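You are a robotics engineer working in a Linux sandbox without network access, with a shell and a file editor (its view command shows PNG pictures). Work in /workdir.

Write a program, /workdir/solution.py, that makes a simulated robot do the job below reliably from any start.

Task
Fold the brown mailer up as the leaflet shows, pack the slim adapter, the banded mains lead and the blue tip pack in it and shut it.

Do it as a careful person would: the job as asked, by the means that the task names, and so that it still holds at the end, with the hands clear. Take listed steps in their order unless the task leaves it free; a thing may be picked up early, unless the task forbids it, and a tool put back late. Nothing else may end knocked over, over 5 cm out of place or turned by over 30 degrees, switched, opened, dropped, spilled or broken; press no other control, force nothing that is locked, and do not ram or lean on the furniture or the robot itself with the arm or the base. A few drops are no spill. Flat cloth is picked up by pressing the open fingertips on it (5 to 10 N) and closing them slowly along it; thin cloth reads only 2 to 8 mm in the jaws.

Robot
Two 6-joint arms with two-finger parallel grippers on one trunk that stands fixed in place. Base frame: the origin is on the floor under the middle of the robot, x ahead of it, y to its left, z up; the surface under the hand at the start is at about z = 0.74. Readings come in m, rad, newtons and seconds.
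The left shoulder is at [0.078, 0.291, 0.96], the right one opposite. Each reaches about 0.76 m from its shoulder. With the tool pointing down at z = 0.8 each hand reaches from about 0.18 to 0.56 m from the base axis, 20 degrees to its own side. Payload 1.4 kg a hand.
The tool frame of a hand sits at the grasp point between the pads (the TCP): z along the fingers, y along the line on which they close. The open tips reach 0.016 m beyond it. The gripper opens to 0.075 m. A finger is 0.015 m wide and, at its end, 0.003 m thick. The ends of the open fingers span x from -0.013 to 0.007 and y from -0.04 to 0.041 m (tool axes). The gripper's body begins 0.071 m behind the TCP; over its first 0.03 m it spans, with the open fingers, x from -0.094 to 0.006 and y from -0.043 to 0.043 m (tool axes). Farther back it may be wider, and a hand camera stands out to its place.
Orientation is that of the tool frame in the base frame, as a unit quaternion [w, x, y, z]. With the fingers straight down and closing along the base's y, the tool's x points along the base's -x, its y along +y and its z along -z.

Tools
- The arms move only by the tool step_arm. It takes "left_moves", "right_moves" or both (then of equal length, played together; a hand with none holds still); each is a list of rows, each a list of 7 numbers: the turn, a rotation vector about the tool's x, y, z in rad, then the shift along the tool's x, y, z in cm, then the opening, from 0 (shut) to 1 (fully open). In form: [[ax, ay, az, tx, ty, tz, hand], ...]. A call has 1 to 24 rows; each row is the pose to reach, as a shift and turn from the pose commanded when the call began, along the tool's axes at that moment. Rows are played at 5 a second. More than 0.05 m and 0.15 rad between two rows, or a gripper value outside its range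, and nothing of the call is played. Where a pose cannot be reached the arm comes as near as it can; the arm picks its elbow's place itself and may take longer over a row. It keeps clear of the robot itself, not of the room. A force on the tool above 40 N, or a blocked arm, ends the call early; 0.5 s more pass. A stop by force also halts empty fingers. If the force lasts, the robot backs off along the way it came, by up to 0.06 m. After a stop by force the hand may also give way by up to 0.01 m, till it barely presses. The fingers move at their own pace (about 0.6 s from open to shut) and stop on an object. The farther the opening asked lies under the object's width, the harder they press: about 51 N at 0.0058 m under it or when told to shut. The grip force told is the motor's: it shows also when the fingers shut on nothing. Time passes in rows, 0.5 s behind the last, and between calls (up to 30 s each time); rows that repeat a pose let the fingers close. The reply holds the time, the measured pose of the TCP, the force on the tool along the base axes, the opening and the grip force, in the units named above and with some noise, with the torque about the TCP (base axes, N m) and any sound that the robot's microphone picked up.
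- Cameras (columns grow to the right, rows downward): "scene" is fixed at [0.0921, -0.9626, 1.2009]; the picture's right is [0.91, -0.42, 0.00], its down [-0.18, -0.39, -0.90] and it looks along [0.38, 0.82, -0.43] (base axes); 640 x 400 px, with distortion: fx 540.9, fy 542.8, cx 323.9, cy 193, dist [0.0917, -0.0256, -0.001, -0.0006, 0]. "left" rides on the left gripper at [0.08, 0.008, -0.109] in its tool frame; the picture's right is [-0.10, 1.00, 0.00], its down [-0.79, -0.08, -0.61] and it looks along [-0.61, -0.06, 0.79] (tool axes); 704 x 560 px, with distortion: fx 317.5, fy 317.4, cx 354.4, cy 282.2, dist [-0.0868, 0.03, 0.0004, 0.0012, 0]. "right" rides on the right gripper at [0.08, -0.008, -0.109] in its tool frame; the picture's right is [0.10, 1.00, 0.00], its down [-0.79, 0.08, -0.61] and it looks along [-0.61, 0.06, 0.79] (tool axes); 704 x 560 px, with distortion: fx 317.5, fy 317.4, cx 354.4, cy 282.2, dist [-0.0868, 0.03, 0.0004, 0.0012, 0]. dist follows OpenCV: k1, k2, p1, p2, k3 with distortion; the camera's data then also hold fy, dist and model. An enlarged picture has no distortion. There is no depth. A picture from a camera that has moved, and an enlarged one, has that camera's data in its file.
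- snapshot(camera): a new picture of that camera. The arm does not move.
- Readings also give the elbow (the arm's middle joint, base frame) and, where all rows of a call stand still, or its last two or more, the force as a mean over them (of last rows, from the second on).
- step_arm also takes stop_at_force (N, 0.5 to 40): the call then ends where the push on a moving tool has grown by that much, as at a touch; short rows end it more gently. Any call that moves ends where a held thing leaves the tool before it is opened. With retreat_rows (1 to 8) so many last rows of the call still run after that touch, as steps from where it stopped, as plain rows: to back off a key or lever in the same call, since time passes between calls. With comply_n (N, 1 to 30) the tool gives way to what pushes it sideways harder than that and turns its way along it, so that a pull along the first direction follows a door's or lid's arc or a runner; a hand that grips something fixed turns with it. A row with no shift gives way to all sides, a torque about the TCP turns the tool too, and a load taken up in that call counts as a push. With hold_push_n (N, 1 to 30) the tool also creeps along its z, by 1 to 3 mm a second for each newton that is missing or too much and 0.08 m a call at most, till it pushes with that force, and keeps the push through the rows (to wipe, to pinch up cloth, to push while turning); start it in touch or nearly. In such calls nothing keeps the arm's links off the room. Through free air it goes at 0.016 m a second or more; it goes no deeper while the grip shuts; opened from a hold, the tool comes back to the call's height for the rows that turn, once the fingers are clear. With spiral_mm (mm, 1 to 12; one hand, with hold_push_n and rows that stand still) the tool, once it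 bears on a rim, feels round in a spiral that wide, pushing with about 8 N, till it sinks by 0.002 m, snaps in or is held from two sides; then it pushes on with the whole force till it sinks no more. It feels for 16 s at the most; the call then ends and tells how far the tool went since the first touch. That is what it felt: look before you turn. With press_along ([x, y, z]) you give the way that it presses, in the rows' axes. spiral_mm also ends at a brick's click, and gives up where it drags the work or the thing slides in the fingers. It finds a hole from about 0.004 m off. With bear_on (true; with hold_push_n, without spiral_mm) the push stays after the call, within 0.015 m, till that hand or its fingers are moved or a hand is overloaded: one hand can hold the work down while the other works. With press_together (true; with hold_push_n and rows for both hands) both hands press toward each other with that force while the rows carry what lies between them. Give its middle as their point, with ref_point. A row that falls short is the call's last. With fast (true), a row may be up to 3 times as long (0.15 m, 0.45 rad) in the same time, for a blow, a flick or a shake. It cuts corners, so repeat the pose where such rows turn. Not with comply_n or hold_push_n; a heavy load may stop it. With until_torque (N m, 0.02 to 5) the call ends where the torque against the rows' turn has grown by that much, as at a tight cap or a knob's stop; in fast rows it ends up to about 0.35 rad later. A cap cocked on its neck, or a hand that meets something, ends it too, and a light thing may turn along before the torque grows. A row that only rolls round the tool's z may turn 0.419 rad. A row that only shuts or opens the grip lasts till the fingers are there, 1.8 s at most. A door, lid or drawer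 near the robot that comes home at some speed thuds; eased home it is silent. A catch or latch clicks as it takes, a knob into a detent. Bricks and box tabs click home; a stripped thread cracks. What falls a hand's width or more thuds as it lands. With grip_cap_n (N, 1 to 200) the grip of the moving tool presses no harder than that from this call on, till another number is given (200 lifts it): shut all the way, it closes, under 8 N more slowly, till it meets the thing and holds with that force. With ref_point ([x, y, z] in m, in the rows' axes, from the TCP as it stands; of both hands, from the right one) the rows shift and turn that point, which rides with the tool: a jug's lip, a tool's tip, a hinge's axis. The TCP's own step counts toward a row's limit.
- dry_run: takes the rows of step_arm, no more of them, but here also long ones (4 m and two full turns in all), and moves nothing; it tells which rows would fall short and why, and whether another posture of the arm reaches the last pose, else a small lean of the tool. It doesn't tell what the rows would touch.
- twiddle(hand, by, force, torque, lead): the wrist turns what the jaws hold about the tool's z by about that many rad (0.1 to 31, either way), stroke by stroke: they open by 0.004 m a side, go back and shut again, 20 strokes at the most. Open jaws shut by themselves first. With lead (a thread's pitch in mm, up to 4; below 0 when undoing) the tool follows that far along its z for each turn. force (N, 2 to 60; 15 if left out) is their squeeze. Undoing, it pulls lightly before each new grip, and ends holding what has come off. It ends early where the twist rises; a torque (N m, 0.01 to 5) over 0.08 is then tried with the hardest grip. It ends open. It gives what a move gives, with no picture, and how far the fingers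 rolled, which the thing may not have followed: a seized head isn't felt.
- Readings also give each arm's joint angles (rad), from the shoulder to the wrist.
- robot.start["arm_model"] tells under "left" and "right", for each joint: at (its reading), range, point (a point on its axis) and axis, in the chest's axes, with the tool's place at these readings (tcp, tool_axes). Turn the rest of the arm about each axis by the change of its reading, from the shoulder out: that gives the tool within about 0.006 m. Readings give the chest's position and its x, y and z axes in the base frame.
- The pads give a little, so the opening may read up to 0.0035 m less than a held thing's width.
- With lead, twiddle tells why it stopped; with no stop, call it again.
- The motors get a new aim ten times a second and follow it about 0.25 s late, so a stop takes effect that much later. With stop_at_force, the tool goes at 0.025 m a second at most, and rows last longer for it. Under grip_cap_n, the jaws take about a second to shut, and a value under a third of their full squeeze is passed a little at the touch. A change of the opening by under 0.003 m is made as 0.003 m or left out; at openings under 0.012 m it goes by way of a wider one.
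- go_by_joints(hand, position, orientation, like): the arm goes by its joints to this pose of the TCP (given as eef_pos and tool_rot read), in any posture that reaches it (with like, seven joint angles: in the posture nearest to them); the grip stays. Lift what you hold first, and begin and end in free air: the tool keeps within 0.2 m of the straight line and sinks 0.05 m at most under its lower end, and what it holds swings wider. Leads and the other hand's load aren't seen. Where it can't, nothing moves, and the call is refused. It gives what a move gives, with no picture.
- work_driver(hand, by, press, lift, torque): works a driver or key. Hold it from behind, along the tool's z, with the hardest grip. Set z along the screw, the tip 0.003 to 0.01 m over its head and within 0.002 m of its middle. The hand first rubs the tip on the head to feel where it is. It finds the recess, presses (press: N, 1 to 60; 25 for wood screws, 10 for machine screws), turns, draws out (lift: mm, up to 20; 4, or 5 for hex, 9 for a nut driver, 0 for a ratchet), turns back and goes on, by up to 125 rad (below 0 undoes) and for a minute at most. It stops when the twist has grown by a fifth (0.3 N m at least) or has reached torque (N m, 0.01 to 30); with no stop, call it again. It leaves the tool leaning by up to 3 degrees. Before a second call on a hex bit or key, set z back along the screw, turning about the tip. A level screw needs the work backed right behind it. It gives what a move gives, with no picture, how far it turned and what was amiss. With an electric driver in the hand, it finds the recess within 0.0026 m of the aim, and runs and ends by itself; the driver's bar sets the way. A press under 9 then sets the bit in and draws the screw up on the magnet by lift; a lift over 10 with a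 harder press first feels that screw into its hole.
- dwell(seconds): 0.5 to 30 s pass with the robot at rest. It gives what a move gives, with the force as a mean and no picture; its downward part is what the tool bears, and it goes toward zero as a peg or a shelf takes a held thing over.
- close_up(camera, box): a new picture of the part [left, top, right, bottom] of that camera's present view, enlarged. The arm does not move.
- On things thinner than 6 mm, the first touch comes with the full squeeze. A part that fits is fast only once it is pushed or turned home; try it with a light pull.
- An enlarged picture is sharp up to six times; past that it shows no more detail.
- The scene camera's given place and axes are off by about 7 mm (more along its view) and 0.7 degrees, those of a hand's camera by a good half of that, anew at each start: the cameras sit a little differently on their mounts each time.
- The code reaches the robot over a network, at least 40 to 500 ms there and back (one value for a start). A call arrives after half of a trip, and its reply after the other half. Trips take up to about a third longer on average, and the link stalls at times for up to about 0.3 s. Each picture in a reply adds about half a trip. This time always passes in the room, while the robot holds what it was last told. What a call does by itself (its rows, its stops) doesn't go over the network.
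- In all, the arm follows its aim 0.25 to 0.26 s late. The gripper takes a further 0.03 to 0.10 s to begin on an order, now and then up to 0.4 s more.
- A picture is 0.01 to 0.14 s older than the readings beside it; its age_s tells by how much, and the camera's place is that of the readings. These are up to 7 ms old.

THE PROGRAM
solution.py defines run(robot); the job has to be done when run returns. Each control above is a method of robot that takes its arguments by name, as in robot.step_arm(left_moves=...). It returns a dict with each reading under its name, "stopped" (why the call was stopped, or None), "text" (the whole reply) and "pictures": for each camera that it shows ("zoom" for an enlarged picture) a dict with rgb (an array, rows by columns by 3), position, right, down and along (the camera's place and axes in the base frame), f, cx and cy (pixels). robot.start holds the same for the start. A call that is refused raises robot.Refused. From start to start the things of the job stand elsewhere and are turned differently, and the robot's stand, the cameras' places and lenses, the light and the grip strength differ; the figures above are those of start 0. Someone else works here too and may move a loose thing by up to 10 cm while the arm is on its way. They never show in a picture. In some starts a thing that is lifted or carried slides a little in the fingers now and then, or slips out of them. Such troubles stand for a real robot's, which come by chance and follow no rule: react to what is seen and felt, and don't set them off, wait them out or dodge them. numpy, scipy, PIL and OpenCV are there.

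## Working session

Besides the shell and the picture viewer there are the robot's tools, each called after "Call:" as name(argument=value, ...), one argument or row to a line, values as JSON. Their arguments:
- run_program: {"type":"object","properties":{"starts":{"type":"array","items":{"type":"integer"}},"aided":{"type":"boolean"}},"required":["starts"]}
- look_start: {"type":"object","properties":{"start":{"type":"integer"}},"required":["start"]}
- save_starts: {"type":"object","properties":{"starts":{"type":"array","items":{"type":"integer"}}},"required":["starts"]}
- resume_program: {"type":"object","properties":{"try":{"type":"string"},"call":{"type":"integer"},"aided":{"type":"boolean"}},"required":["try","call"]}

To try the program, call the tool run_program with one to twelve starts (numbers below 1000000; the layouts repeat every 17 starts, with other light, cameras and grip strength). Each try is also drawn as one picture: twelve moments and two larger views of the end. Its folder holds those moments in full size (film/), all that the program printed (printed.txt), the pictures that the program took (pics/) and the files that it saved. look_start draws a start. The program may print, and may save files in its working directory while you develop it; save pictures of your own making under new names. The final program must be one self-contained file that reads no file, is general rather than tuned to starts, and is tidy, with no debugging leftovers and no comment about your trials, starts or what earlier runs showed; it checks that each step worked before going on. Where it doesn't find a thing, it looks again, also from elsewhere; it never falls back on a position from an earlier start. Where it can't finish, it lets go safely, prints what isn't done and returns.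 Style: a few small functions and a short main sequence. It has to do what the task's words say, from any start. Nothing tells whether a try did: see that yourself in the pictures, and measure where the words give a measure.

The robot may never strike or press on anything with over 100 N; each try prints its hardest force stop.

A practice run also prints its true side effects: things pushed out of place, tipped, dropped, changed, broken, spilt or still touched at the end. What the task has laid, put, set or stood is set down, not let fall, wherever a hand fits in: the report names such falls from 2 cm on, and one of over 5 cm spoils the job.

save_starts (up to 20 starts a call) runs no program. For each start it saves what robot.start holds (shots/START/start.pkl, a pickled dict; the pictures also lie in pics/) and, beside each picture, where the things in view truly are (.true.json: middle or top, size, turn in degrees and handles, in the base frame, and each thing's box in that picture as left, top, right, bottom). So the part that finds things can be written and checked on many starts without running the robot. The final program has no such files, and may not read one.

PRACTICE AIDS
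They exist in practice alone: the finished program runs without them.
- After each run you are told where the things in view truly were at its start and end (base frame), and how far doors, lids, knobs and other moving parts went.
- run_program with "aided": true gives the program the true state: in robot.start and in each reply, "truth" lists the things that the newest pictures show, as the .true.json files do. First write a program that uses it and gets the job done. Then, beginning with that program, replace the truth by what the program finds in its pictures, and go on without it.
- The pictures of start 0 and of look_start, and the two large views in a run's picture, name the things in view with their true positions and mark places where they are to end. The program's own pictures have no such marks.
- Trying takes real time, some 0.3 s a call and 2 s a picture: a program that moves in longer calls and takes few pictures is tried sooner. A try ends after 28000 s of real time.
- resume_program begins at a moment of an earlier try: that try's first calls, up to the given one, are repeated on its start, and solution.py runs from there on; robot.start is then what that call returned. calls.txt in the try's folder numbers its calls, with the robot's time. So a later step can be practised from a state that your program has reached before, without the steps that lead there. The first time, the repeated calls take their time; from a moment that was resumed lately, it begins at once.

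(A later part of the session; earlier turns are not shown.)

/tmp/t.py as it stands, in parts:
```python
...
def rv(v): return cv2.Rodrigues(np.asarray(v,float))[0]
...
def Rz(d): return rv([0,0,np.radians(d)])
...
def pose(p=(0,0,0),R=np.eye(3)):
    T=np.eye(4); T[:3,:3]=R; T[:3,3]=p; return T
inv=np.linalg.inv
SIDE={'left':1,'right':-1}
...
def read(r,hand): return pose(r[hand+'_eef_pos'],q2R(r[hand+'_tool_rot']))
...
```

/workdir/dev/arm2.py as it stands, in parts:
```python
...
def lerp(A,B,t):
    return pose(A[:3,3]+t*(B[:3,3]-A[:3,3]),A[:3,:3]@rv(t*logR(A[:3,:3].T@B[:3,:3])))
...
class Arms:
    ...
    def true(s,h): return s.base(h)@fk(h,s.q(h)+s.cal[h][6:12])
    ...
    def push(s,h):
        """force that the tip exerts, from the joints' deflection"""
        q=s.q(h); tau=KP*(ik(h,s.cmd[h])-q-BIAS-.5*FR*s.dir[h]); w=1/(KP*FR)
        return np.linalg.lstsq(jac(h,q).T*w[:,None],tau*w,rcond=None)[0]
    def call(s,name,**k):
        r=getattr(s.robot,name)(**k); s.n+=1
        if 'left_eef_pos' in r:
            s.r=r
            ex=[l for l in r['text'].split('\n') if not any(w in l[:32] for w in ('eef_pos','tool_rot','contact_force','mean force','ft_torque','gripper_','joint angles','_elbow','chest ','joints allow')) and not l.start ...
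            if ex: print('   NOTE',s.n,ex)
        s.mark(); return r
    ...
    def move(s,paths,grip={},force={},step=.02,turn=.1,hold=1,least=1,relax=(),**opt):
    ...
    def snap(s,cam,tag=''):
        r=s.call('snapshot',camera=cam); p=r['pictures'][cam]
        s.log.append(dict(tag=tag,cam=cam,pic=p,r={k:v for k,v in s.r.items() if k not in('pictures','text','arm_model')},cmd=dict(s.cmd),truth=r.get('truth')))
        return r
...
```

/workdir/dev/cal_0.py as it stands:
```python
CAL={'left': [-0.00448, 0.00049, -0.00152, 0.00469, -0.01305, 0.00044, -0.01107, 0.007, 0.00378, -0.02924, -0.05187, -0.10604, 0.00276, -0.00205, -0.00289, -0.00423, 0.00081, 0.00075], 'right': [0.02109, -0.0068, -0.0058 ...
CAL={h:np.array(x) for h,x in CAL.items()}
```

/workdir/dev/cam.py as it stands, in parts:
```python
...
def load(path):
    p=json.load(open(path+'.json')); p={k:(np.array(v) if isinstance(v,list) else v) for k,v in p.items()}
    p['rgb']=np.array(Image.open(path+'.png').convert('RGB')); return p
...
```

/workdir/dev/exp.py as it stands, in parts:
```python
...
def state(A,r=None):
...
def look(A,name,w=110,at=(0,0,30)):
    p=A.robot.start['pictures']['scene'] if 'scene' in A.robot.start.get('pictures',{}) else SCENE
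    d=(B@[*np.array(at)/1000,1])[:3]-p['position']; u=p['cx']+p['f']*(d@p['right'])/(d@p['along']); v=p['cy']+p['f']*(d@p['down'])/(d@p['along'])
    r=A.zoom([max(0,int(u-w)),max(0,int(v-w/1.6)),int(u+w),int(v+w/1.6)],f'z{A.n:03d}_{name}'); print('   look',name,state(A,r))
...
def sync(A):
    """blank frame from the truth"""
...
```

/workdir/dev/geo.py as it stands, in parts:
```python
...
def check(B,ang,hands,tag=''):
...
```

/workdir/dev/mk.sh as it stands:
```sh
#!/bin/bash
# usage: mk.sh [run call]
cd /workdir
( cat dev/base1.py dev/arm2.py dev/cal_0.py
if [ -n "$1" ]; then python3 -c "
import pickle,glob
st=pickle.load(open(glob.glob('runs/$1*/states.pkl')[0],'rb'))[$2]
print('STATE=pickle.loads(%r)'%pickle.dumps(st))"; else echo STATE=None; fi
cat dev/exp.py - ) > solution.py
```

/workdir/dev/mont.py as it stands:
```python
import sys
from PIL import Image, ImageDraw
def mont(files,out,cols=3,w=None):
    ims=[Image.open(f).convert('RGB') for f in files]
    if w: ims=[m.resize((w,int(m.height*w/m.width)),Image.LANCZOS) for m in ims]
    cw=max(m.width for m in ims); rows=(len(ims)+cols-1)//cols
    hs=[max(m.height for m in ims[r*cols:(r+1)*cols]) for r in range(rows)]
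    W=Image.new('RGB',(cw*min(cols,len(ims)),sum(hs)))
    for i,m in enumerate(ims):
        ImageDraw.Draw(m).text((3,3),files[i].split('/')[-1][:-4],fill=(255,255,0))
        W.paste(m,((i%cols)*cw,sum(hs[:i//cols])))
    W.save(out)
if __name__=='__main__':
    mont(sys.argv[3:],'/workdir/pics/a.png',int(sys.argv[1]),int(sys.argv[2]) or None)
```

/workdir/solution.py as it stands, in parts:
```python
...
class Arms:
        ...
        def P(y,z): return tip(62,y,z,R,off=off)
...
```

View /workdir/pics/a.png

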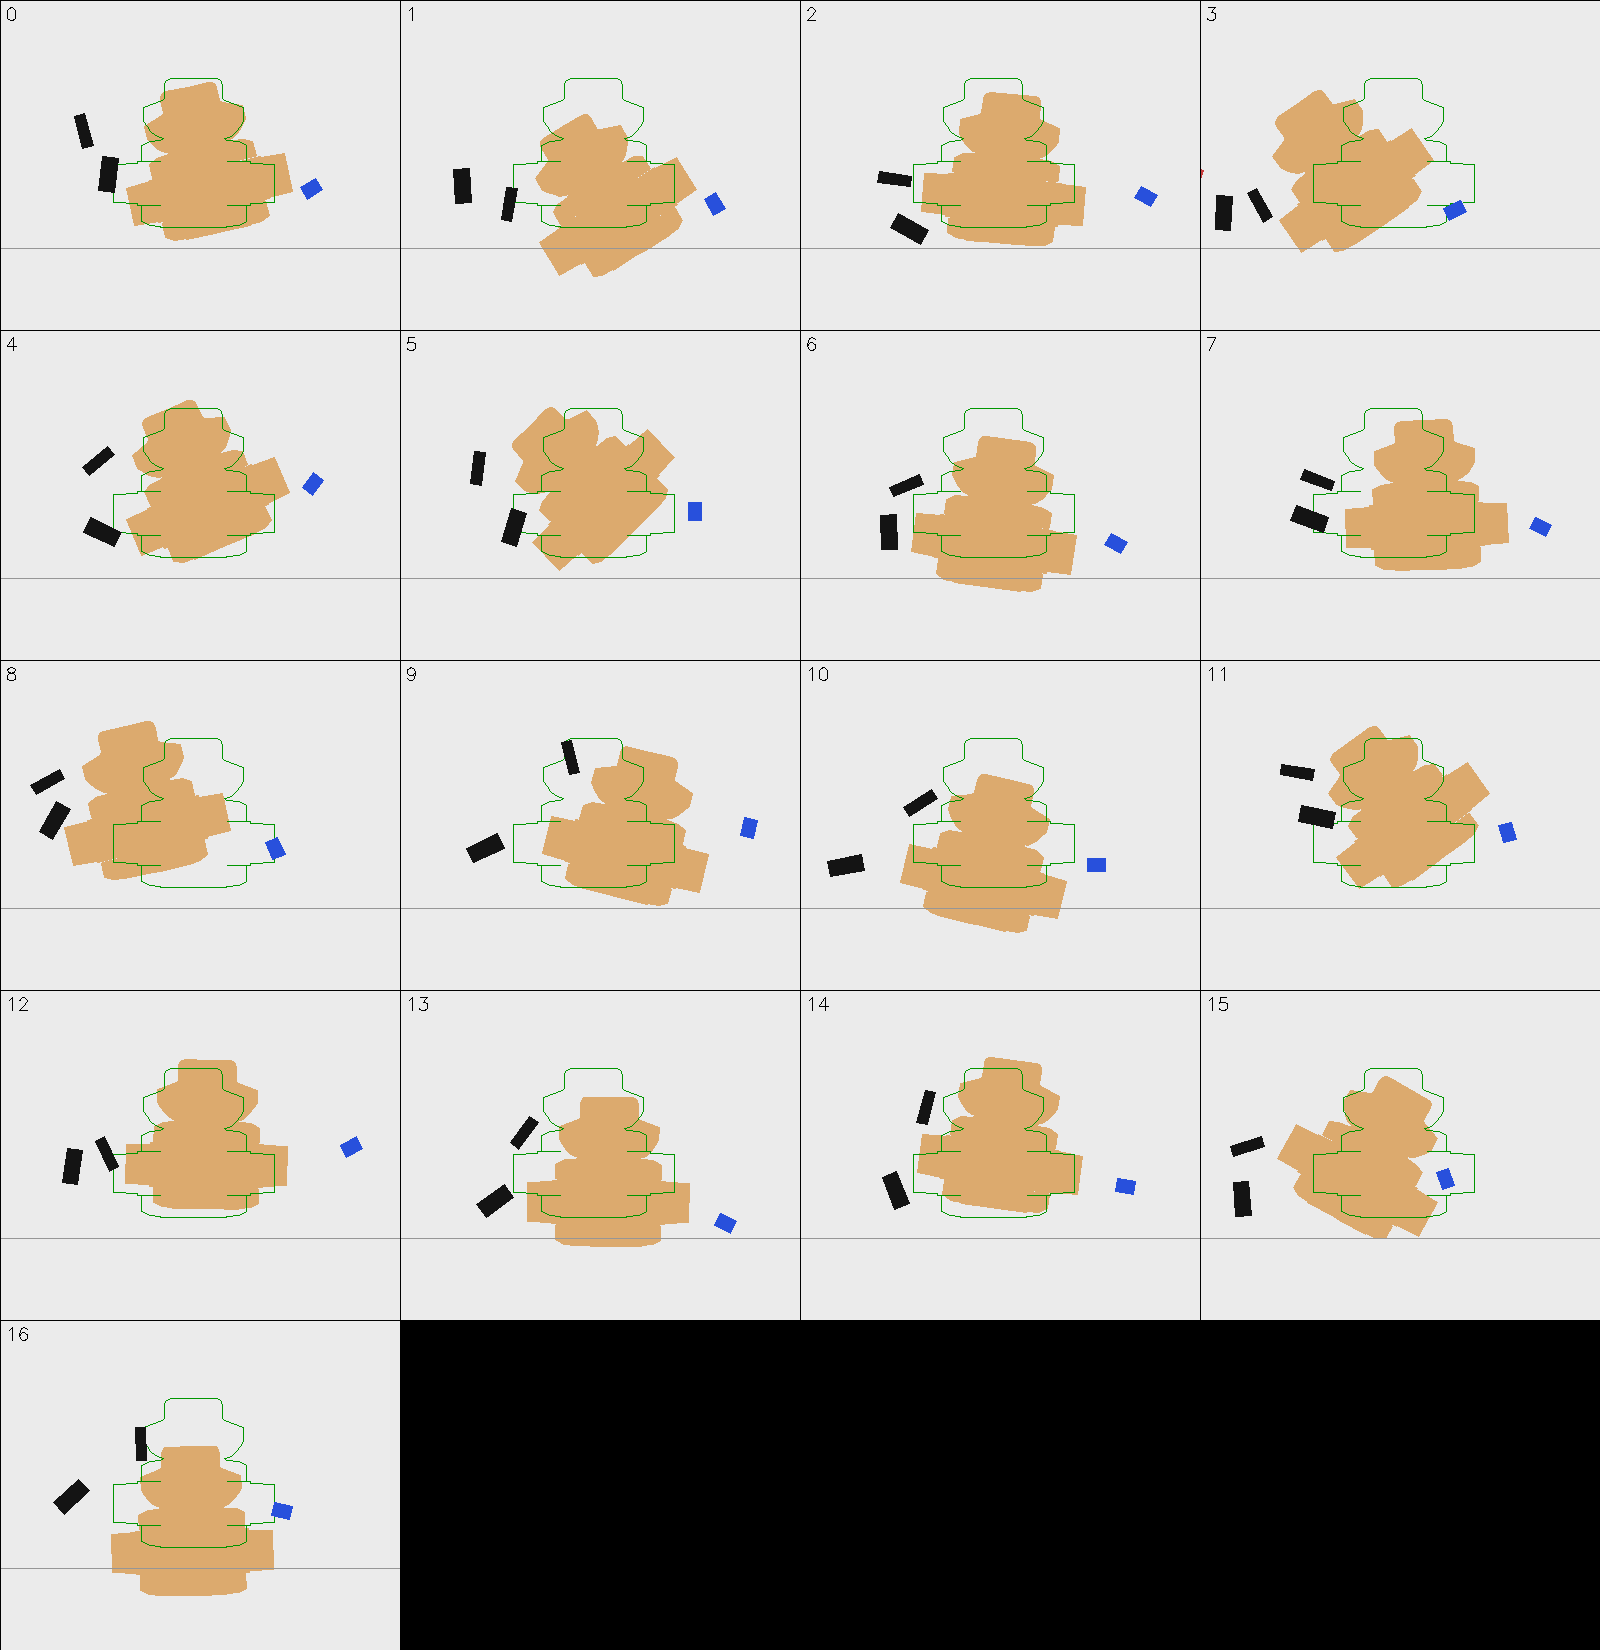

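```bash
cd /workdir/dev; cat >> exp.py <<'EOF'
L_,R_='left','right'
def aim(az,inward=0,back=0): return rv(np.radians([back,inward,0]))@Rz(az)@np.diag([1.,-1,-1])
def at(h,x,y,z,R,fy=0,F=None):
    s=-SIDE[h]; M=np.diag([s,1,1]); N=np.diag([1,s,1])
    p=np.array([x,y,z])/1000-R@[0,fy/1000,.014]
    return (B if F is None else F)@pose(M@p,M@R@N)
def fH(h,x,y,z): return B[:3,:3]@[-SIDE[h]*x,y,z]
def where(A,h,fy=0):
    s=-SIDE[h]; return (1000*(inv(B)@A.true(h)@[0,s*fy/1000,.014,1])[:3]*[s,1,1]).round(1)
def rp(A,tag,*hs):
    o=[]
    for h in hs:
        h,fy=(h,0) if isinstance(h,str) else h
        o.append(f"{h[0]}({','.join('%.1f'%v for v in where(A,h,fy))}) P({','.join('%.0f'%v for v in B[:3,:3].T@A.push(h)*[-SIDE[h],1,1])})")
    print(A.n,f"{A.r['t']:.0f}s",tag,*o,'::',state(A))
Z3=np.zeros(3)
EOF
cat > t2.py <<'EOF'
from geo import *
B=pose([.385,.0,.74],Rz(-90))
L=lambda *a,**k:at(B,'left',*a,**k); R=lambda *a,**k:at(B,'right',*a,**k)
for sg in (15,25):
    check(B,{},{'left':(L(155,205,0,aim(-90,12,sg),fy=-37.5),1),'right':(R(30,185,3,aim(-60,25,30)),0)},f'wing trick {sg}')
hold=(R(75,-35,3,aim(-115,50,22)),0)
for o in (aim(-110,45,20),aim(-100,50,20),aim(-90,50,20),aim(-80,50,20),aim(180,45,20)):
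    check(B,{'Lwing':6},{'left':(L(160,200,3,o),0),'right':hold},'wedge')
    check(B,{'Lwing':16,'B':20,'lid':8},{'left':(L(135,195,52,o),0),'right':hold},' wedge')
    check(B,{'Lwing':10,'B':30,'lid':8},{'left':(L(80,165,55,o),0),'right':hold},' wedge')
EOF
python3 t2.py
./mk.sh 010 6 <<'EOF' 2>/dev/null || true
EOF
cd /workdir; dev/mk.sh 010 6 <<'EOF'
def main(A):
    global B
    G=pose([.385,0,.74],Rz(-90)); o=aim(-50,0,0)
    for it in range(2):
        A.move({h:at(h,140,0,30,o) for h in SIDE},grip={h:0 for h in SIDE},step=.035,turn=.14)
        A.move({h:at(h,140,0,2,o) for h in SIDE},force={h:[0,0,-8] for h in SIDE},step=.01)
        rp(A,'press',*SIDE)
        d={h:(at(h,140,0,2,o,F=G)-at(h,140,0,2,o))[:3,3] for h in SIDE}
        f={h:5*d[h]/np.linalg.norm(d[h])+[0,0,-8] for h in SIDE}
        A.move({},force=f,hold=0)
        A.move({h:[at(h,140,0,2,o,F=lerp(B,G,t)) for t in(.33,.67,1)] for h in SIDE},step=.012,hold=2)
        rp(A,'drag',*SIDE)
        A.move({},force={h:[0,0,-6] for h in SIDE},relax=list(SIDE),hold=0)
        A.move({h:at(h,140,0,60,o,F=G) for h in SIDE},force={h:Z3 for h in SIDE})
        A.snap('left'); A.r['truth']=A.log[-1]['truth']; sync(A)
EOF
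```

```text
wing trick 15 l: m0.45 Lwing:3/f+0; r: m1.06 lid:1/f-0; arms 77 f--body
wing trick 25 l: m0.94 Lwing:3/f+0; r: m1.06 lid:1/f-0; arms 77 f--body
wedge l: m0.77 Lwing:5/f-0; r: m0.55 low body 15 base:0/f-0 Rout:8/f-0; arms 303 cam-f+
 wedge l: m0.79 Lwing:0/f-0; r: m0.55 low body 15 base:0/f-0 Rout:8/f-0; arms 297 cam-f+
 wedge l: m0.85 lid:0/f+0 Lwing:0/f+0; r: m0.55 low body 15 base:0/f-0 Rout:8/f-0; arms 245 cam-f+
wedge l: m0.68 low body 18 Lwing:6/f-0; r: m0.55 low body 15 base:0/f-0 Rout:8/f-0; arms 314 cam-f+
 wedge l: m0.71 Lwing:0/f-0; r: m0.55 low body 15 base:0/f-0 Rout:8/f-0; arms 304 cam-f+
 wedge l: m0.77 lid:0/f+0 Lwing:0/f+0; r: m0.55 low body 15 base:0/f-0 Rout:8/f-0; arms 247 f--f+
wedge l: m0.69 low body 19 Lwing:7/f-0; r: m0.55 low body 15 base:0/f-0 Rout:8/f-0; arms 321 cam-f+
 wedge l: m0.71 Lwing:0/f-0; r: m0.55 low body 15 base:0/f-0 Rout:8/f-0; arms 304 f--f+
 wedge l: m0.77 lid:0/f+0 Lwing:0/f+0; r: m0.55 low body 15 base:0/f-0 Rout:8/f-0; arms 247 f--f+
wedge l: m0.69 low body 21 Lwing:7/f-0; r: m0.55 low body 15 base:0/f-0 Rout:8/f-0; arms 323 f--f+
 wedge l: m0.72 Lwing:0/f-0; r: m0.55 low body 15 base:0/f-0 Rout:8/f-0; arms 305 f--f+
 wedge l: m0.78 lid:0/f-0 Lwing:0/f+0; r: m0.55 low body 15 base:0/f-0 Rout:8/f-0; arms 247 f--f+
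wedge l: m0.35 low body -20 Lwing:3/f+0; r: m0.55 low body 15 base:0/f-0 Rout:8/f-0; arms 323 f+-f+
 wedge l: m0.29 Lwing:0/f+0; r: m0.55 low body 15 base:0/f-0 Rout:8/f-0; arms 306 f+-f+
 wedge l: m0.14(j6) lid:0/f+0 Lwing:0/f+0; r: m0.55 low body 15 base:0/f-0 Rout:8/f-0; arms 249 f+-f+
```

Call:
resume_program(
  try="010_start0",
  call=6,
  aided=true,
)

```text
start 0: the program ran to its end; ended at 41 s after 14 calls; force stops 1, the hardest at 40 N; side effects: none; picture: runs/024_start0/film.png
truly, at the start (base frame, m): brown mailer middle [0.366, -0.027, 0.741], turned -78.0 degrees; slim adapter middle [0.411, 0.278, 0.753], turned -7.0 degrees; brown mailer inside top [0.37, -0.026, 0.743], turned -78.0 degrees; banded mains lead middle [0.544, 0.354, 0.749], turned -165.0 degrees; blue tip pack middle [0.369, -0.336, 0.749], turned -59.0 degrees; brown mailer right front ear middle [0.299, -0.173, 0.741], turned to -0.0 degrees (shut 90.0, open 0.0); brown mailer right outer wall middle [0.395, -0.161, 0.741], turned to 0.0 degrees (shut 90.0, open 0.0); brown mailer front wall middle [0.27, -0.047, 0.741], turned to 0.0 degrees (shut 90.0, open 0.0); brown mailer left inner wall middle [0.321, 0.18, 0.741], turned to 0.0 degrees (shut 90.0, open 0.0); brown mailer left wall top middle [0.328, 0.144, 0.741], turned to 0.0 degrees (shut 90.0, open 0.0); brown mailer right wall top middle [0.403, -0.197, 0.741], turned to 0.0 degrees (shut 90.0, open 0.0); brown mailer left outer wall middle [0.336, 0.108, 0.741], turned to 0.0 degrees (shut 90.0, open 0.0); brown mailer left front ear middle [0.244, 0.079, 0.741], turned to -0.0 degrees (shut 90.0, open 0.0); brown mailer right inner wall middle [0.411, -0.233, 0.741], turned to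 0.0 degrees (shut 90.0, open 0.0); brown mailer right back ear middle [0.488, -0.132, 0.741], turned to 0.0 degrees (shut 90.0, open 0.0); brown mailer left back ear middle [0.433, 0.12, 0.741], turned to 0.0 degrees (shut 90.0, open 0.0)
truly, at the end (base frame, m): brown mailer middle [0.387, -0.002, 0.742], turned -89.0 degrees; slim adapter middle [0.411, 0.278, 0.753], turned -7.0 degrees; brown mailer inside top [0.391, -0.002, 0.743], turned -89.0 degrees; banded mains lead middle [0.544, 0.354, 0.749], turned -165.0 degrees; blue tip pack middle [0.369, -0.336, 0.749], turned -59.0 degrees; brown mailer right outer wall middle [0.388, -0.14, 0.741], turned to -0.0 degrees (shut 90.0, open 0.0); brown mailer left outer wall middle [0.385, 0.135, 0.741], turned to -0.0 degrees (shut 90.0, open 0.0); brown mailer left wall top middle [0.385, 0.172, 0.742], turned to 0.5 degrees (shut 90.0, open 0.0); brown mailer right wall top middle [0.389, -0.177, 0.742], turned to 0.6 degrees (shut 90.0, open 0.0); brown mailer left inner wall middle [0.384, 0.209, 0.742], turned to -0.0 degrees (shut 90.0, open 0.0); brown mailer right inner wall middle [0.389, -0.214, 0.742], turned to -0.0 degrees (shut 90.0, open 0.0); brown mailer right front ear middle [0.292, -0.132, 0.742], turned to 0.1 degrees (shut 90.0, open 0.0); brown mailer right back ear middle [0.485, -0.13, 0.742], turned to 0.2 degrees (shut 90.0, open 0.0); brown mailer left back ear middle [0.482, 0.127, 0.742], turned to 0.1 degrees (shut 90.0, open 0.0); brown mailer left front ear middle [0.289, 0.125, 0.742], turned to 0.1 degrees (shut 90.0, open 0.0); brown mailer front wall middle [0.289, -0.003, 0.742], turned to 0.1 degrees (shut 90.0, open 0.0)
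truly, parts that move: brown mailer right front ear turns from 90 (shut) to 0 (open) degrees: -0 at the start, -0 to 0.1 on the way, 0.1 at the end; brown mailer right outer wall turns from 90 (shut) to 0 (open) degrees: 0 at the start, 0 to 0 on the way, -0 at the end; brown mailer front wall turns from 90 (shut) to 0 (open) degrees: 0 at the start, 0 to 0.1 on the way, 0.1 at the end; brown mailer left inner wall turns from 90 (shut) to 0 (open) degrees: 0 at the start, 0 to 0 on the way, -0 at the end; brown mailer left wall top turns from 90 (shut) to 0 (open) degrees: 0 at the start, 0 to 0.5 on the way, 0.5 at the end; brown mailer right wall top turns from 90 (shut) to 0 (open) degrees: 0 at the start, 0 to 0.6 on the way, 0.6 at the end; brown mailer left outer wall turns from 90 (shut) to 0 (open) degrees: 0 at the start, 0 to 0 on the way, -0 at the end; brown mailer left front ear turns from 90 (shut) to 0 (open) degrees: -0 at the start, -0 to 0.1 on the way, 0.1 at the end
   B [0.388, -0.01, 0.741] -79.9
   NOTE 8 ['stops so far: 1, the hardest at 40 N', 'stopped in row 4 (left hand): the force on the tool passed its limit at 40 N (the readings are from after the stop); the commanded pose is now the measured one']
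STOPPED stopped in row 4 (left hand): the force on the tool passed its limit at 40 N (the readings are from after the stop); the commanded pose is now the measured one
8 24s press l(144.2,-4.1,3.5) P(-0,-0,2) r(144.7,-11.1,1.7) P(-0,-0,2) :: box -0,0,1 y-80 t0 | Rtop 0
   NOTE 9 ['stops so far: 1, the hardest at 40 N']
   NOTE 10 ['stops so far: 1, the hardest at 40 N']
10 28s drag l(151.8,28.4,2.4) P(2,4,-10) r(127.7,-39.4,1.5) P(-2,-3,-9) :: box -6,2,1 y-87 t0 | Rtop 1
   NOTE 11 ['stops so far: 1, the hardest at 40 N']
   NOTE 12 ['stops so far: 1, the hardest at 40 N']
   B [0.389, -0.004, 0.742] -86.7
   NOTE 14 ['stops so far: 1, the hardest at 40 N']
   NOTE 15 ['stops so far: 1, the hardest at 40 N']
15 34s press l(146.3,-4.8,2.1) P(-1,-0,-10) r(145.2,-11.0,-0.7) P(0,1,-10) :: box -0,0,1 y-87 t0 | Ltop 0 | Rtop 1
   NOTE 16 ['stops so far: 1, the hardest at 40 N']
   NOTE 17 ['stops so far: 1, the hardest at 40 N']
17 38s drag l(151.9,2.7,2.3) P(3,4,-9) r(136.5,-25.9,1.3) P(-2,-3,-8) :: box -2,-2,1 y-89 t0 | Ltop 0 | Rtop 1
   NOTE 18 ['stops so far: 1, the hardest at 40 N']
   NOTE 19 ['stops so far: 1, the hardest at 40 N']
   B [0.387, -0.002, 0.742] -89.4
```

```bash
cd /workdir; python3 -c "
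import pickle
for n,c,r in pickle.load(open('runs/024_start0/trace.pkl','rb')): print(n,r['t'],r['left_contact_force'],r['left_ft_torque'],r['right_contact_force'],r['right_ft_torque'])
"; for d in 017 019 022; do python3 -c "
import pickle,glob
for n,c,r in pickle.load(open(glob.glob('runs/$d*/trace.pkl')[0],'rb'))[:6]: print(n,r['t'],r['left_contact_force'],r['right_contact_force'])
"; echo; done
```

```text
7 22.7 [-2.7, 1.5, 0.4] [-0.13, 0.0, 0.03] [-5.3, -2.8, -0.3] [0.09, -0.03, 0.03]
8 24.4 [0.4, -0.2, 0.4] [0.0, -0.01, 0.0] [0.3, 0.3, 3.4] [0.02, -0.06, 0.04]
9 25.7 [-3.9, -1.3, 11.2] [-0.09, 0.12, 0.06] [3.4, -0.2, 10.8] [0.01, -0.02, 0.05]
10 27.6 [-7.7, 0.0, 9.1] [-0.09, 0.13, 0.09] [7.2, 1.3, 5.9] [-0.06, 0.02, 0.05]
11 28.8 [-1.4, 0.5, 6.0] [0.03, -0.06, 0.0] [-2.8, -2.7, 5.2] [0.03, -0.02, -0.05]
12 30.5 [-0.8, -0.2, -2.4] [-0.02, -0.12, 0.01] [-0.2, -0.2, -2.5] [0.0, -0.07, -0.02]
14 32.7 [0.7, 0.4, 1.9] [0.05, 0.03, -0.02] [-3.7, -1.4, 0.4] [-0.04, 0.03, -0.05]
15 34.4 [-0.9, 1.8, 11.7] [-0.06, 0.01, -0.02] [-1.5, 0.8, 11.2] [-0.02, 0.05, 0.01]
16 35.5 [-3.6, -1.0, 12.0] [-0.15, -0.02, -0.06] [2.9, 0.3, 13.5] [-0.09, -0.03, 0.0]
17 37.5 [-8.2, 0.4, 10.3] [-0.18, -0.04, 0.06] [6.5, 0.3, 6.1] [-0.05, -0.02, 0.06]
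18 38.6 [-0.5, 0.5, 6.6] [0.0, -0.05, 0.01] [-2.7, -1.7, 5.3] [0.06, -0.04, -0.01]
19 40.3 [1.0, 0.5, -1.8] [-0.01, -0.06, 0.0] [0.7, -0.2, -2.4] [0.04, -0.06, -0.05]
7 22.4 [2.7, -0.8, -1.0] [0.5, 0.0, 1.2]
8 26.6 [-2.2, 1.6, 2.3] [0.0, 0.9, 1.6]
9 28.5 [-3.6, 3.9, 16.6] [0.2, 0.8, 2.3]
10 30.4 [-3.7, 4.1, 15.7] [-0.9, 1.0, 7.1]
11 32.4 [-3.8, 3.7, 17.2] [-1.8, 1.4, 1.7]
12 34.3 [2.4, 4.0, 15.4] [-7.6, -3.2, 0.0]

10 35.2 [-0.5, -1.2, -3.1] [3.8, -0.6, -2.8]
11 37.6 [-0.1, -1.2, -2.1] [0.8, -0.9, 2.3]
12 39.5 [-0.5, -0.3, -2.4] [1.2, -0.7, 5.4]
13 41.8 [0.0, -0.3, -2.1] [2.0, -2.5, 1.2]
15 46.2 [0.3, -1.0, -2.6] [1.5, -0.1, -1.6]
17 49.0 [-1.0, -1.4, -2.3] [-0.1, 0.4, -3.6]

33 78.0 [-2.7, 4.5, 10.6] [-4.4, 2.1, 0.0]
34 82.0 [-2.5, 5.5, 10.8] [4.5, -2.5, -3.1]
36 85.5 [-3.3, 5.4, 11.6] [-4.1, 1.4, 1.3]
37 89.1 [-2.0, 6.0, 11.3] [4.7, -1.9, -1.4]
39 93.0 [-2.8, 4.8, 12.2] [-5.5, 1.7, 1.7]
40 96.8 [-1.8, 4.9, 11.1] [2.8, -2.3, 0.0]
```

View /workdir/runs/024_start0/film.png

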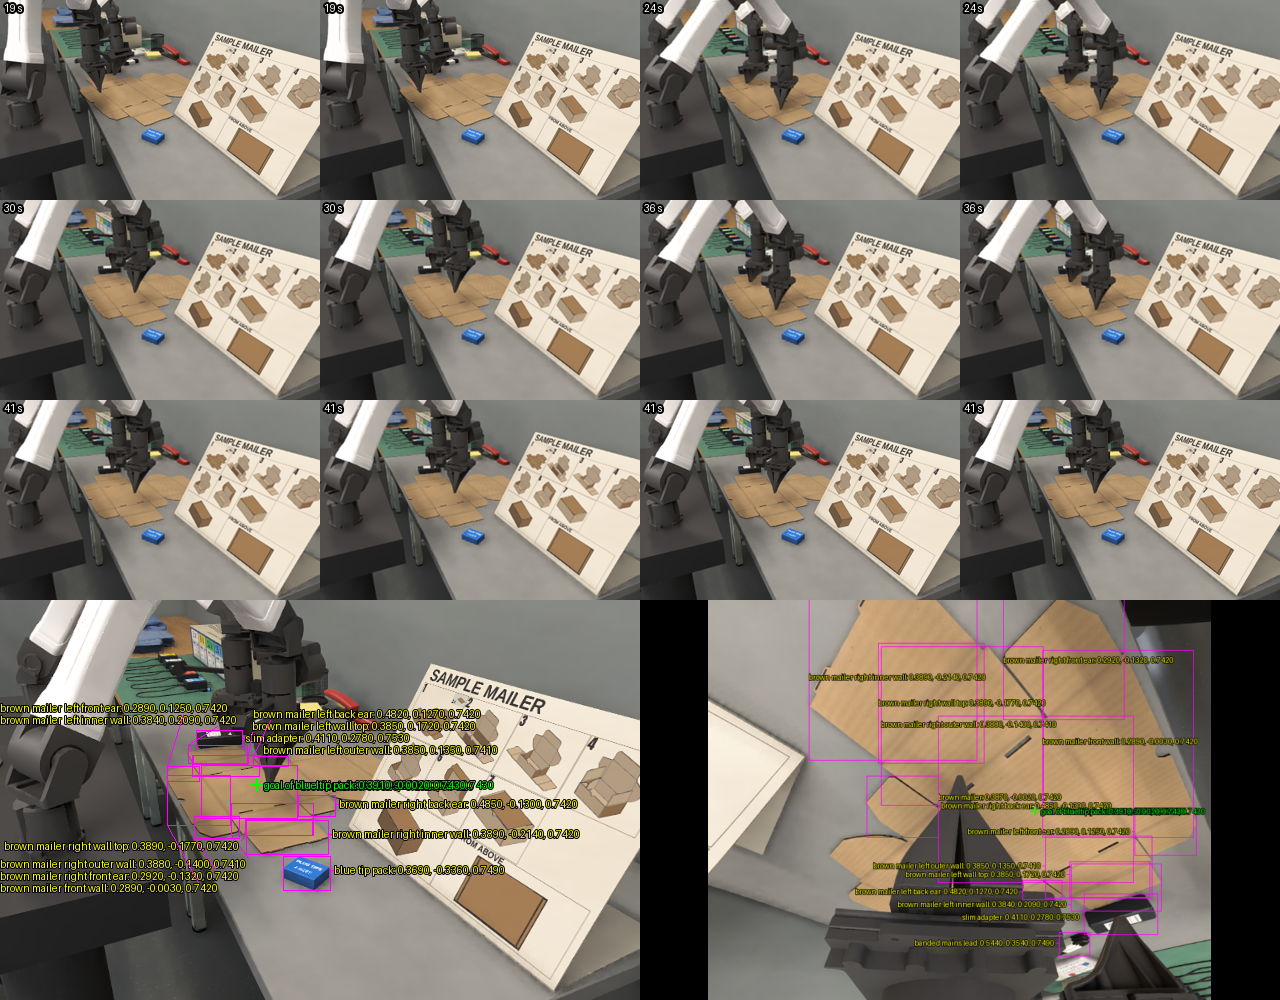

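```bash
cd /workdir; sed -i "s/'chest ','joints allow'/'chest ','joints allow','stops so far'/" dev/arm2.py
cat >> dev/exp.py <<'EOF'
FAST=dict(step=.035,turn=.14)
def press(A,h,x,y,R,n,fy=0,z=3):
    A.move({h:at(h,x,y,z+14,R,fy)},hold=0,**FAST)
    A.move({h:at(h,x,y,z-2,R,fy)},step=.006,hold=0)
    A.move({},force={h:[0,0,-n]},least=3,hold=0)
def unpress(A,h,up=40):
    A.move({},force={h:Z3},relax=[h],hold=0,least=2)
    A.move({h:pose([0,0,up/1000])@A.goal[h]},hold=0)
def trick(A,h,x,y,d,R,fy,L,top,holder=None):
    """edge point x,y; d inward unit; L lever; top = angle"""
    d=np.array(d,float); P=lambda s,z:at(h,x+s*d[0],y+s*d[1],z,R,fy); F=lambda n,z:fH(h,n*d[0],n*d[1],z)
    A.move({h:P(-4,14)},grip={h:1},**FAST); A.move({h:P(-4,-2)},step=.006); rp(A,'land',(h,fy))
    f={h:F(10,-3)}
    if holder: hold=A.force[holder].copy(); f[holder]=hold-F(5,0)
    A.move({h:P(0,-2)},force=f,relax=[h],least=4); rp(A,'push',(h,fy))
    A.move({},force={h:F(6,0)},least=2,hold=0)
    for a0,a1 in((0,top/2),(top/2,top)):
        t=np.radians(np.linspace(a0,a1,4)[1:]); A.move({h:[P(L*(1-np.cos(a)),L*np.sin(a)) for a in t]},step=.004,hold=1); rp(A,'lift',(h,fy))
    t=t[-1]; f={h:Z3}
    if holder: f[holder]=hold
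    A.move({h:P(-10,L*np.sin(t))},force=f); rp(A,'free',(h,fy))
EOF
dev/mk.sh 024 20 <<'EOF'
def main(A):
    h=L_; T={t['name']:t for t in A.r['truth']}
    R=Rz(-7+180)@np.diag([1.,-1,-1]); P=lambda x,y,z:pose([x,y,.74+z/1000+.014],R)
    A.move({h:P(.411,.278,70)},grip={h:1},**FAST); A.move({h:P(.411,.278,6)},step=.015); A.move({},grip={h:0},hold=4); print(A.r['left_gripper_width'])
    A.move({h:[P(.411,.278,30),P(.34,.40,30)]}); A.move({h:P(.34,.40,5)},step=.006); A.move({},grip={h:1},hold=3); A.move({h:P(.34,.40,90)},**FAST)
    o=aim(-90,12,20); oh=aim(-60,25,30)
    A.move({L_:at(L_,165,205,50,o,-37.5),R_:at(R_,30,185,40,oh)},**FAST)
    press(A,R_,30,185,oh,12); rp(A,'hold',R_)
    trick(A,L_,151.5,207,(-1,0),o,-37.5,59.6,24,R_)
    look(A,'wing')
    unpress(A,R_); oh=aim(-115,42,22); A.move({R_:at(R_,72,-35,40,oh)},**FAST); press(A,R_,72,-35,oh,18); rp(A,'hold',R_)
    o=aim(-95,50,20); A.move({L_:at(L_,175,205,25,o)},grip={L_:0},**FAST); A.move({L_:at(L_,165,205,0,o)},step=.006); rp(A,'wedge',L_)
    A.move({L_:at(L_,140,203,0,o)},step=.006); rp(A,'wedge',L_); look(A,'wedge',at=(-50,150,30))
    A.move({L_:at(L_,130,195,35,o)},step=.01); rp(A,'wedge',L_)
    A.move({L_:at(L_,100,175,45,o)},step=.01); rp(A,'wedge',L_)
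    A.move({L_:at(L_,75,155,55,o)},step=.01); rp(A,'wedge',L_); look(A,'wedge',at=(-50,150,30))
EOF
```

```text
(no output)
```

Call:
resume_program(
  try="024_start0",
  call=20,
  aided=true,
)

```text
start 0: the program ran to its end; ended at 102 s after 33 calls; force stops 1, the hardest at 40 N; side effects: sample box is still touched; picture: runs/025_start0/film.png
truly, at the start (base frame, m): brown mailer middle [0.366, -0.027, 0.741], turned -78.0 degrees; slim adapter middle [0.411, 0.278, 0.753], turned -7.0 degrees; brown mailer inside top [0.37, -0.026, 0.743], turned -78.0 degrees; banded mains lead middle [0.544, 0.354, 0.749], turned -165.0 degrees; blue tip pack middle [0.369, -0.336, 0.749], turned -59.0 degrees; brown mailer right front ear middle [0.299, -0.173, 0.741], turned to -0.0 degrees (shut 90.0, open 0.0); brown mailer right outer wall middle [0.395, -0.161, 0.741], turned to 0.0 degrees (shut 90.0, open 0.0); brown mailer front wall middle [0.27, -0.047, 0.741], turned to 0.0 degrees (shut 90.0, open 0.0); brown mailer left inner wall middle [0.321, 0.18, 0.741], turned to 0.0 degrees (shut 90.0, open 0.0); brown mailer left wall top middle [0.328, 0.144, 0.741], turned to 0.0 degrees (shut 90.0, open 0.0); brown mailer right wall top middle [0.403, -0.197, 0.741], turned to 0.0 degrees (shut 90.0, open 0.0); brown mailer left outer wall middle [0.336, 0.108, 0.741], turned to 0.0 degrees (shut 90.0, open 0.0); brown mailer left front ear middle [0.244, 0.079, 0.741], turned to -0.0 degrees (shut 90.0, open 0.0); brown mailer right inner wall middle [0.411, -0.233, 0.741], turned to 0.0 degrees (shut 90.0, open 0.0); brown mailer right back ear middle [0.488, -0.132, 0.741], turned to 0.0 degrees (shut 90.0, open 0.0);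 brown mailer left back ear middle [0.433, 0.12, 0.741], turned to 0.0 degrees (shut 90.0, open 0.0)
truly, at the end (base frame, m): brown mailer middle [0.391, -0.002, 0.741], turned -90.0 degrees; slim adapter middle [0.338, 0.4, 0.753], turned -7.0 degrees; brown mailer inside top [0.395, -0.002, 0.743], turned -90.0 degrees; banded mains lead middle [0.544, 0.354, 0.749], turned -165.0 degrees; blue tip pack middle [0.369, -0.336, 0.749], turned -59.0 degrees; brown mailer right outer wall middle [0.39, -0.14, 0.741], turned to 0.0 degrees (shut 90.0, open 0.0); brown mailer right front ear middle [0.294, -0.13, 0.742], turned to 0.1 degrees (shut 90.0, open 0.0); brown mailer left lid wing middle [0.587, 0.115, 0.742], turned to 0.4 degrees (shut 90.0, open 0.0); brown mailer left back ear middle [0.488, 0.126, 0.742], turned to 0.1 degrees (shut 90.0, open 0.0); brown mailer front wall middle [0.293, -0.002, 0.742], turned to 0.1 degrees (shut 90.0, open 0.0); brown mailer right wall top middle [0.39, -0.177, 0.742], turned to 0.6 degrees (shut 90.0, open 0.0); brown mailer back wall middle [0.489, -0.003, 0.742], turned to 0.0 degrees (shut 90.0, open 0.0); brown mailer lid middle [0.585, -0.003, 0.742], turned to -0.0 degrees (shut 90.0, open 0.0); brown mailer right inner wall middle [0.39, -0.214, 0.742], turned to -0.0 degrees (shut 90.0, open 0.0); brown mailer right back ear middle [0.487, -0.131, 0.742], turned to 0.2 degrees (shut 90.0, open 0.0); brown mailer left outer wall middle [0.391, 0.135, 0.742], turned to 0.4 degrees (shut 90.0, open 0.0)
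truly, parts that move: brown mailer right front ear turns from 90 (shut) to 0 (open) degrees: -0 at the start, -0 to 0.1 on the way, 0.1 at the end; brown mailer right outer wall turns from 90 (shut) to 0 (open) degrees: 0 at the start, 0 to 0 on the way, 0 at the end; brown mailer front wall turns from 90 (shut) to 0 (open) degrees: 0 at the start, 0 to 0.1 on the way, 0.1 at the end; brown mailer left inner wall turns from 90 (shut) to 0 (open) degrees: 0 at the start, 0 to 0 on the way, -0 at the end; brown mailer left wall top turns from 90 (shut) to 0 (open) degrees: 0 at the start, 0 to 0.5 on the way, 0.5 at the end; brown mailer right wall top turns from 90 (shut) to 0 (open) degrees: 0 at the start, 0 to 0.6 on the way, 0.6 at the end; brown mailer left outer wall turns from 90 (shut) to 0 (open) degrees: 0 at the start, 0 to 0.4 on the way, 0.4 at the end; brown mailer left front ear turns from 90 (shut) to 0 (open) degrees: -0 at the start, -0 to 0.1 on the way, 0.1 at the end
   B [0.387, -0.002, 0.742] -89.4
0.0476
31 64s hold r(27.6,180.7,-1.4) P(-0,1,-13) :: box 0,1,2 y-89 t0 | Ltop 0 | Rtop 1
33 68s land l(155.7,207.4,3.1) P(-1,2,-6) :: box 0,1,2 y-89 t0 | Ltop 0
34 69s push l(144.7,206.9,3.9) P(-10,1,-5) :: box 0,1,2 y-89 t0 | Ltop 0
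36 73s lift l(146.3,208.2,10.0) P(-5,-1,1) :: box 0,1,2 y-89 t0 | Llidwing 4 | Ltop 0
37 76s lift l(144.4,208.6,20.3) P(-5,-1,2) :: box 0,1,2 y-89 t0 | Llidwing 14 | Ltop 0
38 77s free l(163.4,204.9,19.8) P(-0,0,1) :: box 0,1,2 y-89 t0 | Llidwing 1 | Ltop 0
   look wing box 0,1,2 y-89 t0 | Llidwing 1 | Ltop 0
45 88s hold r(68.1,-38.1,-3.9) P(4,-1,-14) :: box -1,2,1 y-89 t0 | Llidwing 1 | Rtop 1
47 93s wedge l(169.0,203.6,2.7) P(-2,2,-2) :: box -1,2,1 y-89 t0 | Llidwing 1 | Rtop 1 | Ltop 0
48 95s wedge l(152.7,208.5,4.1) P(-4,2,-3) :: box -1,2,1 y-89 t0 | Llidwing 1 | Rtop 1
   look wedge box -1,2,1 y-89 t0 | Llidwing 1 | Rtop 1
50 98s wedge l(132.7,197.3,31.5) P(-0,-1,1) :: box 0,4,1 y-90 t0 | Rtop 1
51 100s wedge l(101.0,174.1,41.0) P(-1,1,-1) :: box 0,4,1 y-90 t0 | Rtop 1
52 102s wedge l(75.0,154.4,52.3) P(-1,1,-0) :: box 0,4,1 y-90 t0 | Rtop 1
   look wedge box 0,4,1 y-90 t0 | Rtop 1
```

```bash
cd /workdir; python3 - <<'EOF'
s=open('dev/exp.py').read()
s=s.replace("""    A.move({},force={h:F(6,0)},least=2,hold=0)
""","""    z0=where(A,h,fy)[2]+1
    A.move({},force={h:F(6,0)},least=2,hold=0)
""").replace("L*np.sin(a)) for a in t]","z0+L*np.sin(a)) for a in t]").replace("P(-10,L*np.sin(t))","P(-10,z0+L*np.sin(t))").replace("'lid':","'lid':")
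open('dev/exp.py','w').write(s)
EOF
cat >> dev/exp.py <<'EOF'
def arcB(th,r,x=72,off=6):
    t=np.radians(th); return x,64+r*np.cos(t)+off*np.sin(t),1.5+r*np.sin(t)-off*np.cos(t)
EOF
dev/mk.sh 025 31 <<'EOF'
def main(A):
    o=aim(-90,12,20)
    trick(A,L_,151.5,207,(-1,0),o,-37.5,59.6,28,R_)
    unpress(A,R_); oh=aim(-115,42,22); A.move({R_:at(R_,72,-35,40,oh)},**FAST); press(A,R_,72,-35,oh,18); rp(A,'hold',R_)
    o=aim(-95,50,20); A.move({L_:at(L_,175,205,25,o)},grip={L_:0},**FAST); A.move({L_:at(L_,165,205,0,o)},step=.006); rp(A,'wedge',L_)
    A.move({L_:at(L_,138,203,1,o)},step=.006); rp(A,'wedge',L_); look(A,'wedge',at=(-50,150,30))
    A.move({L_:at(L_,130,195,35,o)},step=.01); rp(A,'wedge',L_)
    A.move({L_:at(L_,100,175,45,o)},step=.01); rp(A,'wedge',L_)
    A.move({L_:at(L_,75,155,55,o)},step=.01); rp(A,'wedge',L_); look(A,'wedge',at=(-50,150,30))
    for th,r,o in [(50,85,aim(-95,50,10)),(70,65,aim(-90,50,0)),(90,55,aim(-90,50,0)),(110,52,aim(-90,48,0)),(130,52,aim(-90,45,0))]:
        A.move({L_:at(L_,*arcB(th,r),o)},step=.012); rp(A,f'B{th}',L_,R_)
    look(A,'B130',at=(0,0,60),w=140)
EOF
```

```text
(no output)
```

Call:
resume_program(
  try="025_start0",
  call=31,
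  aided=true,
)

```text
start 0: the program ran to its end; ended at 111 s after 27 calls; force stops 0; side effects: sample box is still touched; picture: runs/026_start0/film.png
truly, at the start (base frame, m): brown mailer middle [0.366, -0.027, 0.741], turned -78.0 degrees; slim adapter middle [0.411, 0.278, 0.753], turned -7.0 degrees; brown mailer inside top [0.37, -0.026, 0.743], turned -78.0 degrees; banded mains lead middle [0.544, 0.354, 0.749], turned -165.0 degrees; blue tip pack middle [0.369, -0.336, 0.749], turned -59.0 degrees; brown mailer right front ear middle [0.299, -0.173, 0.741], turned to -0.0 degrees (shut 90.0, open 0.0); brown mailer right outer wall middle [0.395, -0.161, 0.741], turned to 0.0 degrees (shut 90.0, open 0.0); brown mailer front wall middle [0.27, -0.047, 0.741], turned to 0.0 degrees (shut 90.0, open 0.0); brown mailer left inner wall middle [0.321, 0.18, 0.741], turned to 0.0 degrees (shut 90.0, open 0.0); brown mailer left wall top middle [0.328, 0.144, 0.741], turned to 0.0 degrees (shut 90.0, open 0.0); brown mailer right wall top middle [0.403, -0.197, 0.741], turned to 0.0 degrees (shut 90.0, open 0.0); brown mailer left outer wall middle [0.336, 0.108, 0.741], turned to 0.0 degrees (shut 90.0, open 0.0); brown mailer left front ear middle [0.244, 0.079, 0.741], turned to -0.0 degrees (shut 90.0, open 0.0); brown mailer right inner wall middle [0.411, -0.233, 0.741], turned to 0.0 degrees (shut 90.0, open 0.0); brown mailer right back ear middle [0.488, -0.132, 0.741], turned to 0.0 degrees (shut 90.0, open 0.0); brown mailer left back ear middle [0.433, 0.12, 0.741], turned to 0.0 degrees (shut 90.0, open 0.0)
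truly, at the end (base frame, m): brown mailer middle [0.393, -0.004, 0.741], turned -92.0 degrees; slim adapter middle [0.338, 0.4, 0.753], turned -7.0 degrees; brown mailer inside top [0.397, -0.005, 0.743], turned -92.0 degrees; banded mains lead middle [0.544, 0.354, 0.749], turned -165.0 degrees; blue tip pack middle [0.369, -0.336, 0.749], turned -59.0 degrees; brown mailer right outer wall middle [0.389, -0.142, 0.741], turned to 0.0 degrees (shut 90.0, open 0.0); brown mailer left outer wall middle [0.398, 0.133, 0.742], turned to 0.1 degrees (shut 90.0, open 0.0); brown mailer right front ear middle [0.292, -0.13, 0.742], turned to 0.1 degrees (shut 90.0, open 0.0); brown mailer front wall middle [0.295, -0.001, 0.742], turned to 0.1 degrees (shut 90.0, open 0.0); brown mailer left back ear middle [0.494, 0.121, 0.742], turned to 0.1 degrees (shut 90.0, open 0.0); brown mailer right wall top middle [0.387, -0.179, 0.742], turned to 0.6 degrees (shut 90.0, open 0.0); brown mailer left wall top middle [0.399, 0.17, 0.742], turned to 0.4 degrees (shut 90.0, open 0.0); brown mailer back wall middle [0.491, -0.008, 0.742], turned to 0.0 degrees (shut 90.0, open 0.0); brown mailer left inner wall middle [0.4, 0.207, 0.742], turned to -0.0 degrees (shut 90.0, open 0.0); brown mailer left front ear middle [0.301, 0.127, 0.742], turned to 0.1 degrees (shut 90.0, open 0.0); brown mailer right inner wall middle [0.386, -0.216, 0.742], turned to -0.0 degrees (shut 90.0, open 0.0)
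truly, parts that move: brown mailer right front ear turns from 90 (shut) to 0 (open) degrees: -0 at the start, -0 to 0.1 on the way, 0.1 at the end; brown mailer right outer wall turns from 90 (shut) to 0 (open) degrees: 0 at the start, 0 to 0 on the way, 0 at the end; brown mailer front wall turns from 90 (shut) to 0 (open) degrees: 0 at the start, 0 to 0.1 on the way, 0.1 at the end; brown mailer left inner wall turns from 90 (shut) to 0 (open) degrees: 0 at the start, 0 to 0 on the way, -0 at the end; brown mailer left wall top turns from 90 (shut) to 0 (open) degrees: 0 at the start, 0 to 0.5 on the way, 0.4 at the end; brown mailer right wall top turns from 90 (shut) to 0 (open) degrees: 0 at the start, 0 to 0.6 on the way, 0.6 at the end; brown mailer left outer wall turns from 90 (shut) to 0 (open) degrees: 0 at the start, 0 to 0.1 on the way, 0.1 at the end; brown mailer left front ear turns from 90 (shut) to 0 (open) degrees: -0 at the start, -0 to 0.1 on the way, 0.1 at the end
   B [0.388, -0.002, 0.742] -89.2
33 68s land l(156.1,207.6,2.9) P(-1,2,-5) :: box -0,0,2 y-89 t0 | Ltop 0
34 69s push l(143.8,207.1,4.3) P(-9,0,-4) :: box -0,0,2 y-89 t0 | Ltop 0
36 73s lift l(144.3,208.3,18.0) P(-5,-1,2) :: box -0,0,2 y-89 t0 | Llidwing 12 | Ltop 0
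37 76s lift l(140.4,208.4,30.2) P(-5,-1,1) :: box -0,0,2 y-89 t0 | Llidwing 24 | Ltop 0 | Rtop 1
38 77s free l(160.2,205.3,31.9) P(0,1,-1) :: box -0,0,2 y-89 t0 | Llidwing 6 | Ltop 0
44 88s hold r(68.3,-37.7,-3.9) P(4,-1,-15) :: box -1,1,1 y-89 t0 | Llidwing 6 | Rtop 1
46 92s wedge l(167.5,205.9,3.3) P(-1,1,-1) :: box -1,1,1 y-89 t0 | Llidwing 6 | Rtop 1 | Ltop 0
47 95s wedge l(148.0,206.9,4.4) P(-4,2,-2) :: box 0,1,1 y-89 t0 | Llidwing 6 | Rtop 1
   look wedge box 0,1,1 y-89 t0 | Llidwing 6 | Rtop 1
49 97s wedge l(143.1,199.7,26.0) P(-3,-1,-0) :: box 0,1,1 y-89 t0 | Llidwing 21 | Rtop 1 | Bwall 3 | lid 1
50 99s wedge l(113.4,184.5,37.8) P(-3,-0,1) :: box 1,3,1 y-91 t0 | Llidwing 50 | Rtop 1 | lid 2 | Bwall 2
51 101s wedge l(76.5,156.9,48.4) P(1,-1,3) :: box 2,5,1 y-92 t0 | Llidwing 34 | Rtop 1
   look wedge box 2,5,1 y-92 t0 | Llidwing 34 | Rtop 1
53 104s B50 l(72.3,125.5,60.3) P(0,-1,0) r(68.9,-37.1,-4.2) P(2,-0,-16) :: box 2,5,1 y-92 t0 | Llidwing 34 | Rtop 1
54 105s B70 l(72.5,92.9,60.2) P(0,-1,0) r(68.8,-37.1,-4.2) P(2,-0,-16) :: box 2,5,1 y-92 t0 | Rtop 1 | Llidwing 34
55 107s B90 l(73.0,69.0,56.0) P(-1,0,-0) r(68.8,-37.2,-4.2) P(2,-0,-16) :: box 2,5,1 y-92 t0 | Rtop 1 | Llidwing 34
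56 108s B110 l(74.4,51.2,50.8) P(-2,0,-1) r(68.8,-37.2,-4.2) P(2,-0,-16) :: box 2,5,1 y-92 t0 | Rtop 1
57 110s B130 l(72.6,33.9,45.3) P(-1,0,-1) r(68.8,-37.2,-4.2) P(2,-0,-16) :: box 2,5,1 y-92 t0 | Rtop 1
   look B130 box 2,5,1 y-92 t0 | Rtop 1
```

```bash
cd /workdir; ls runs/026_start0/*.png; python3 dev/mont.py 2 640 runs/026_start0/z*.png
```

```text
runs/026_start0/film.png
runs/026_start0/z047_wedge.png
runs/026_start0/z051_wedge.png
runs/026_start0/z057_B130.png
```

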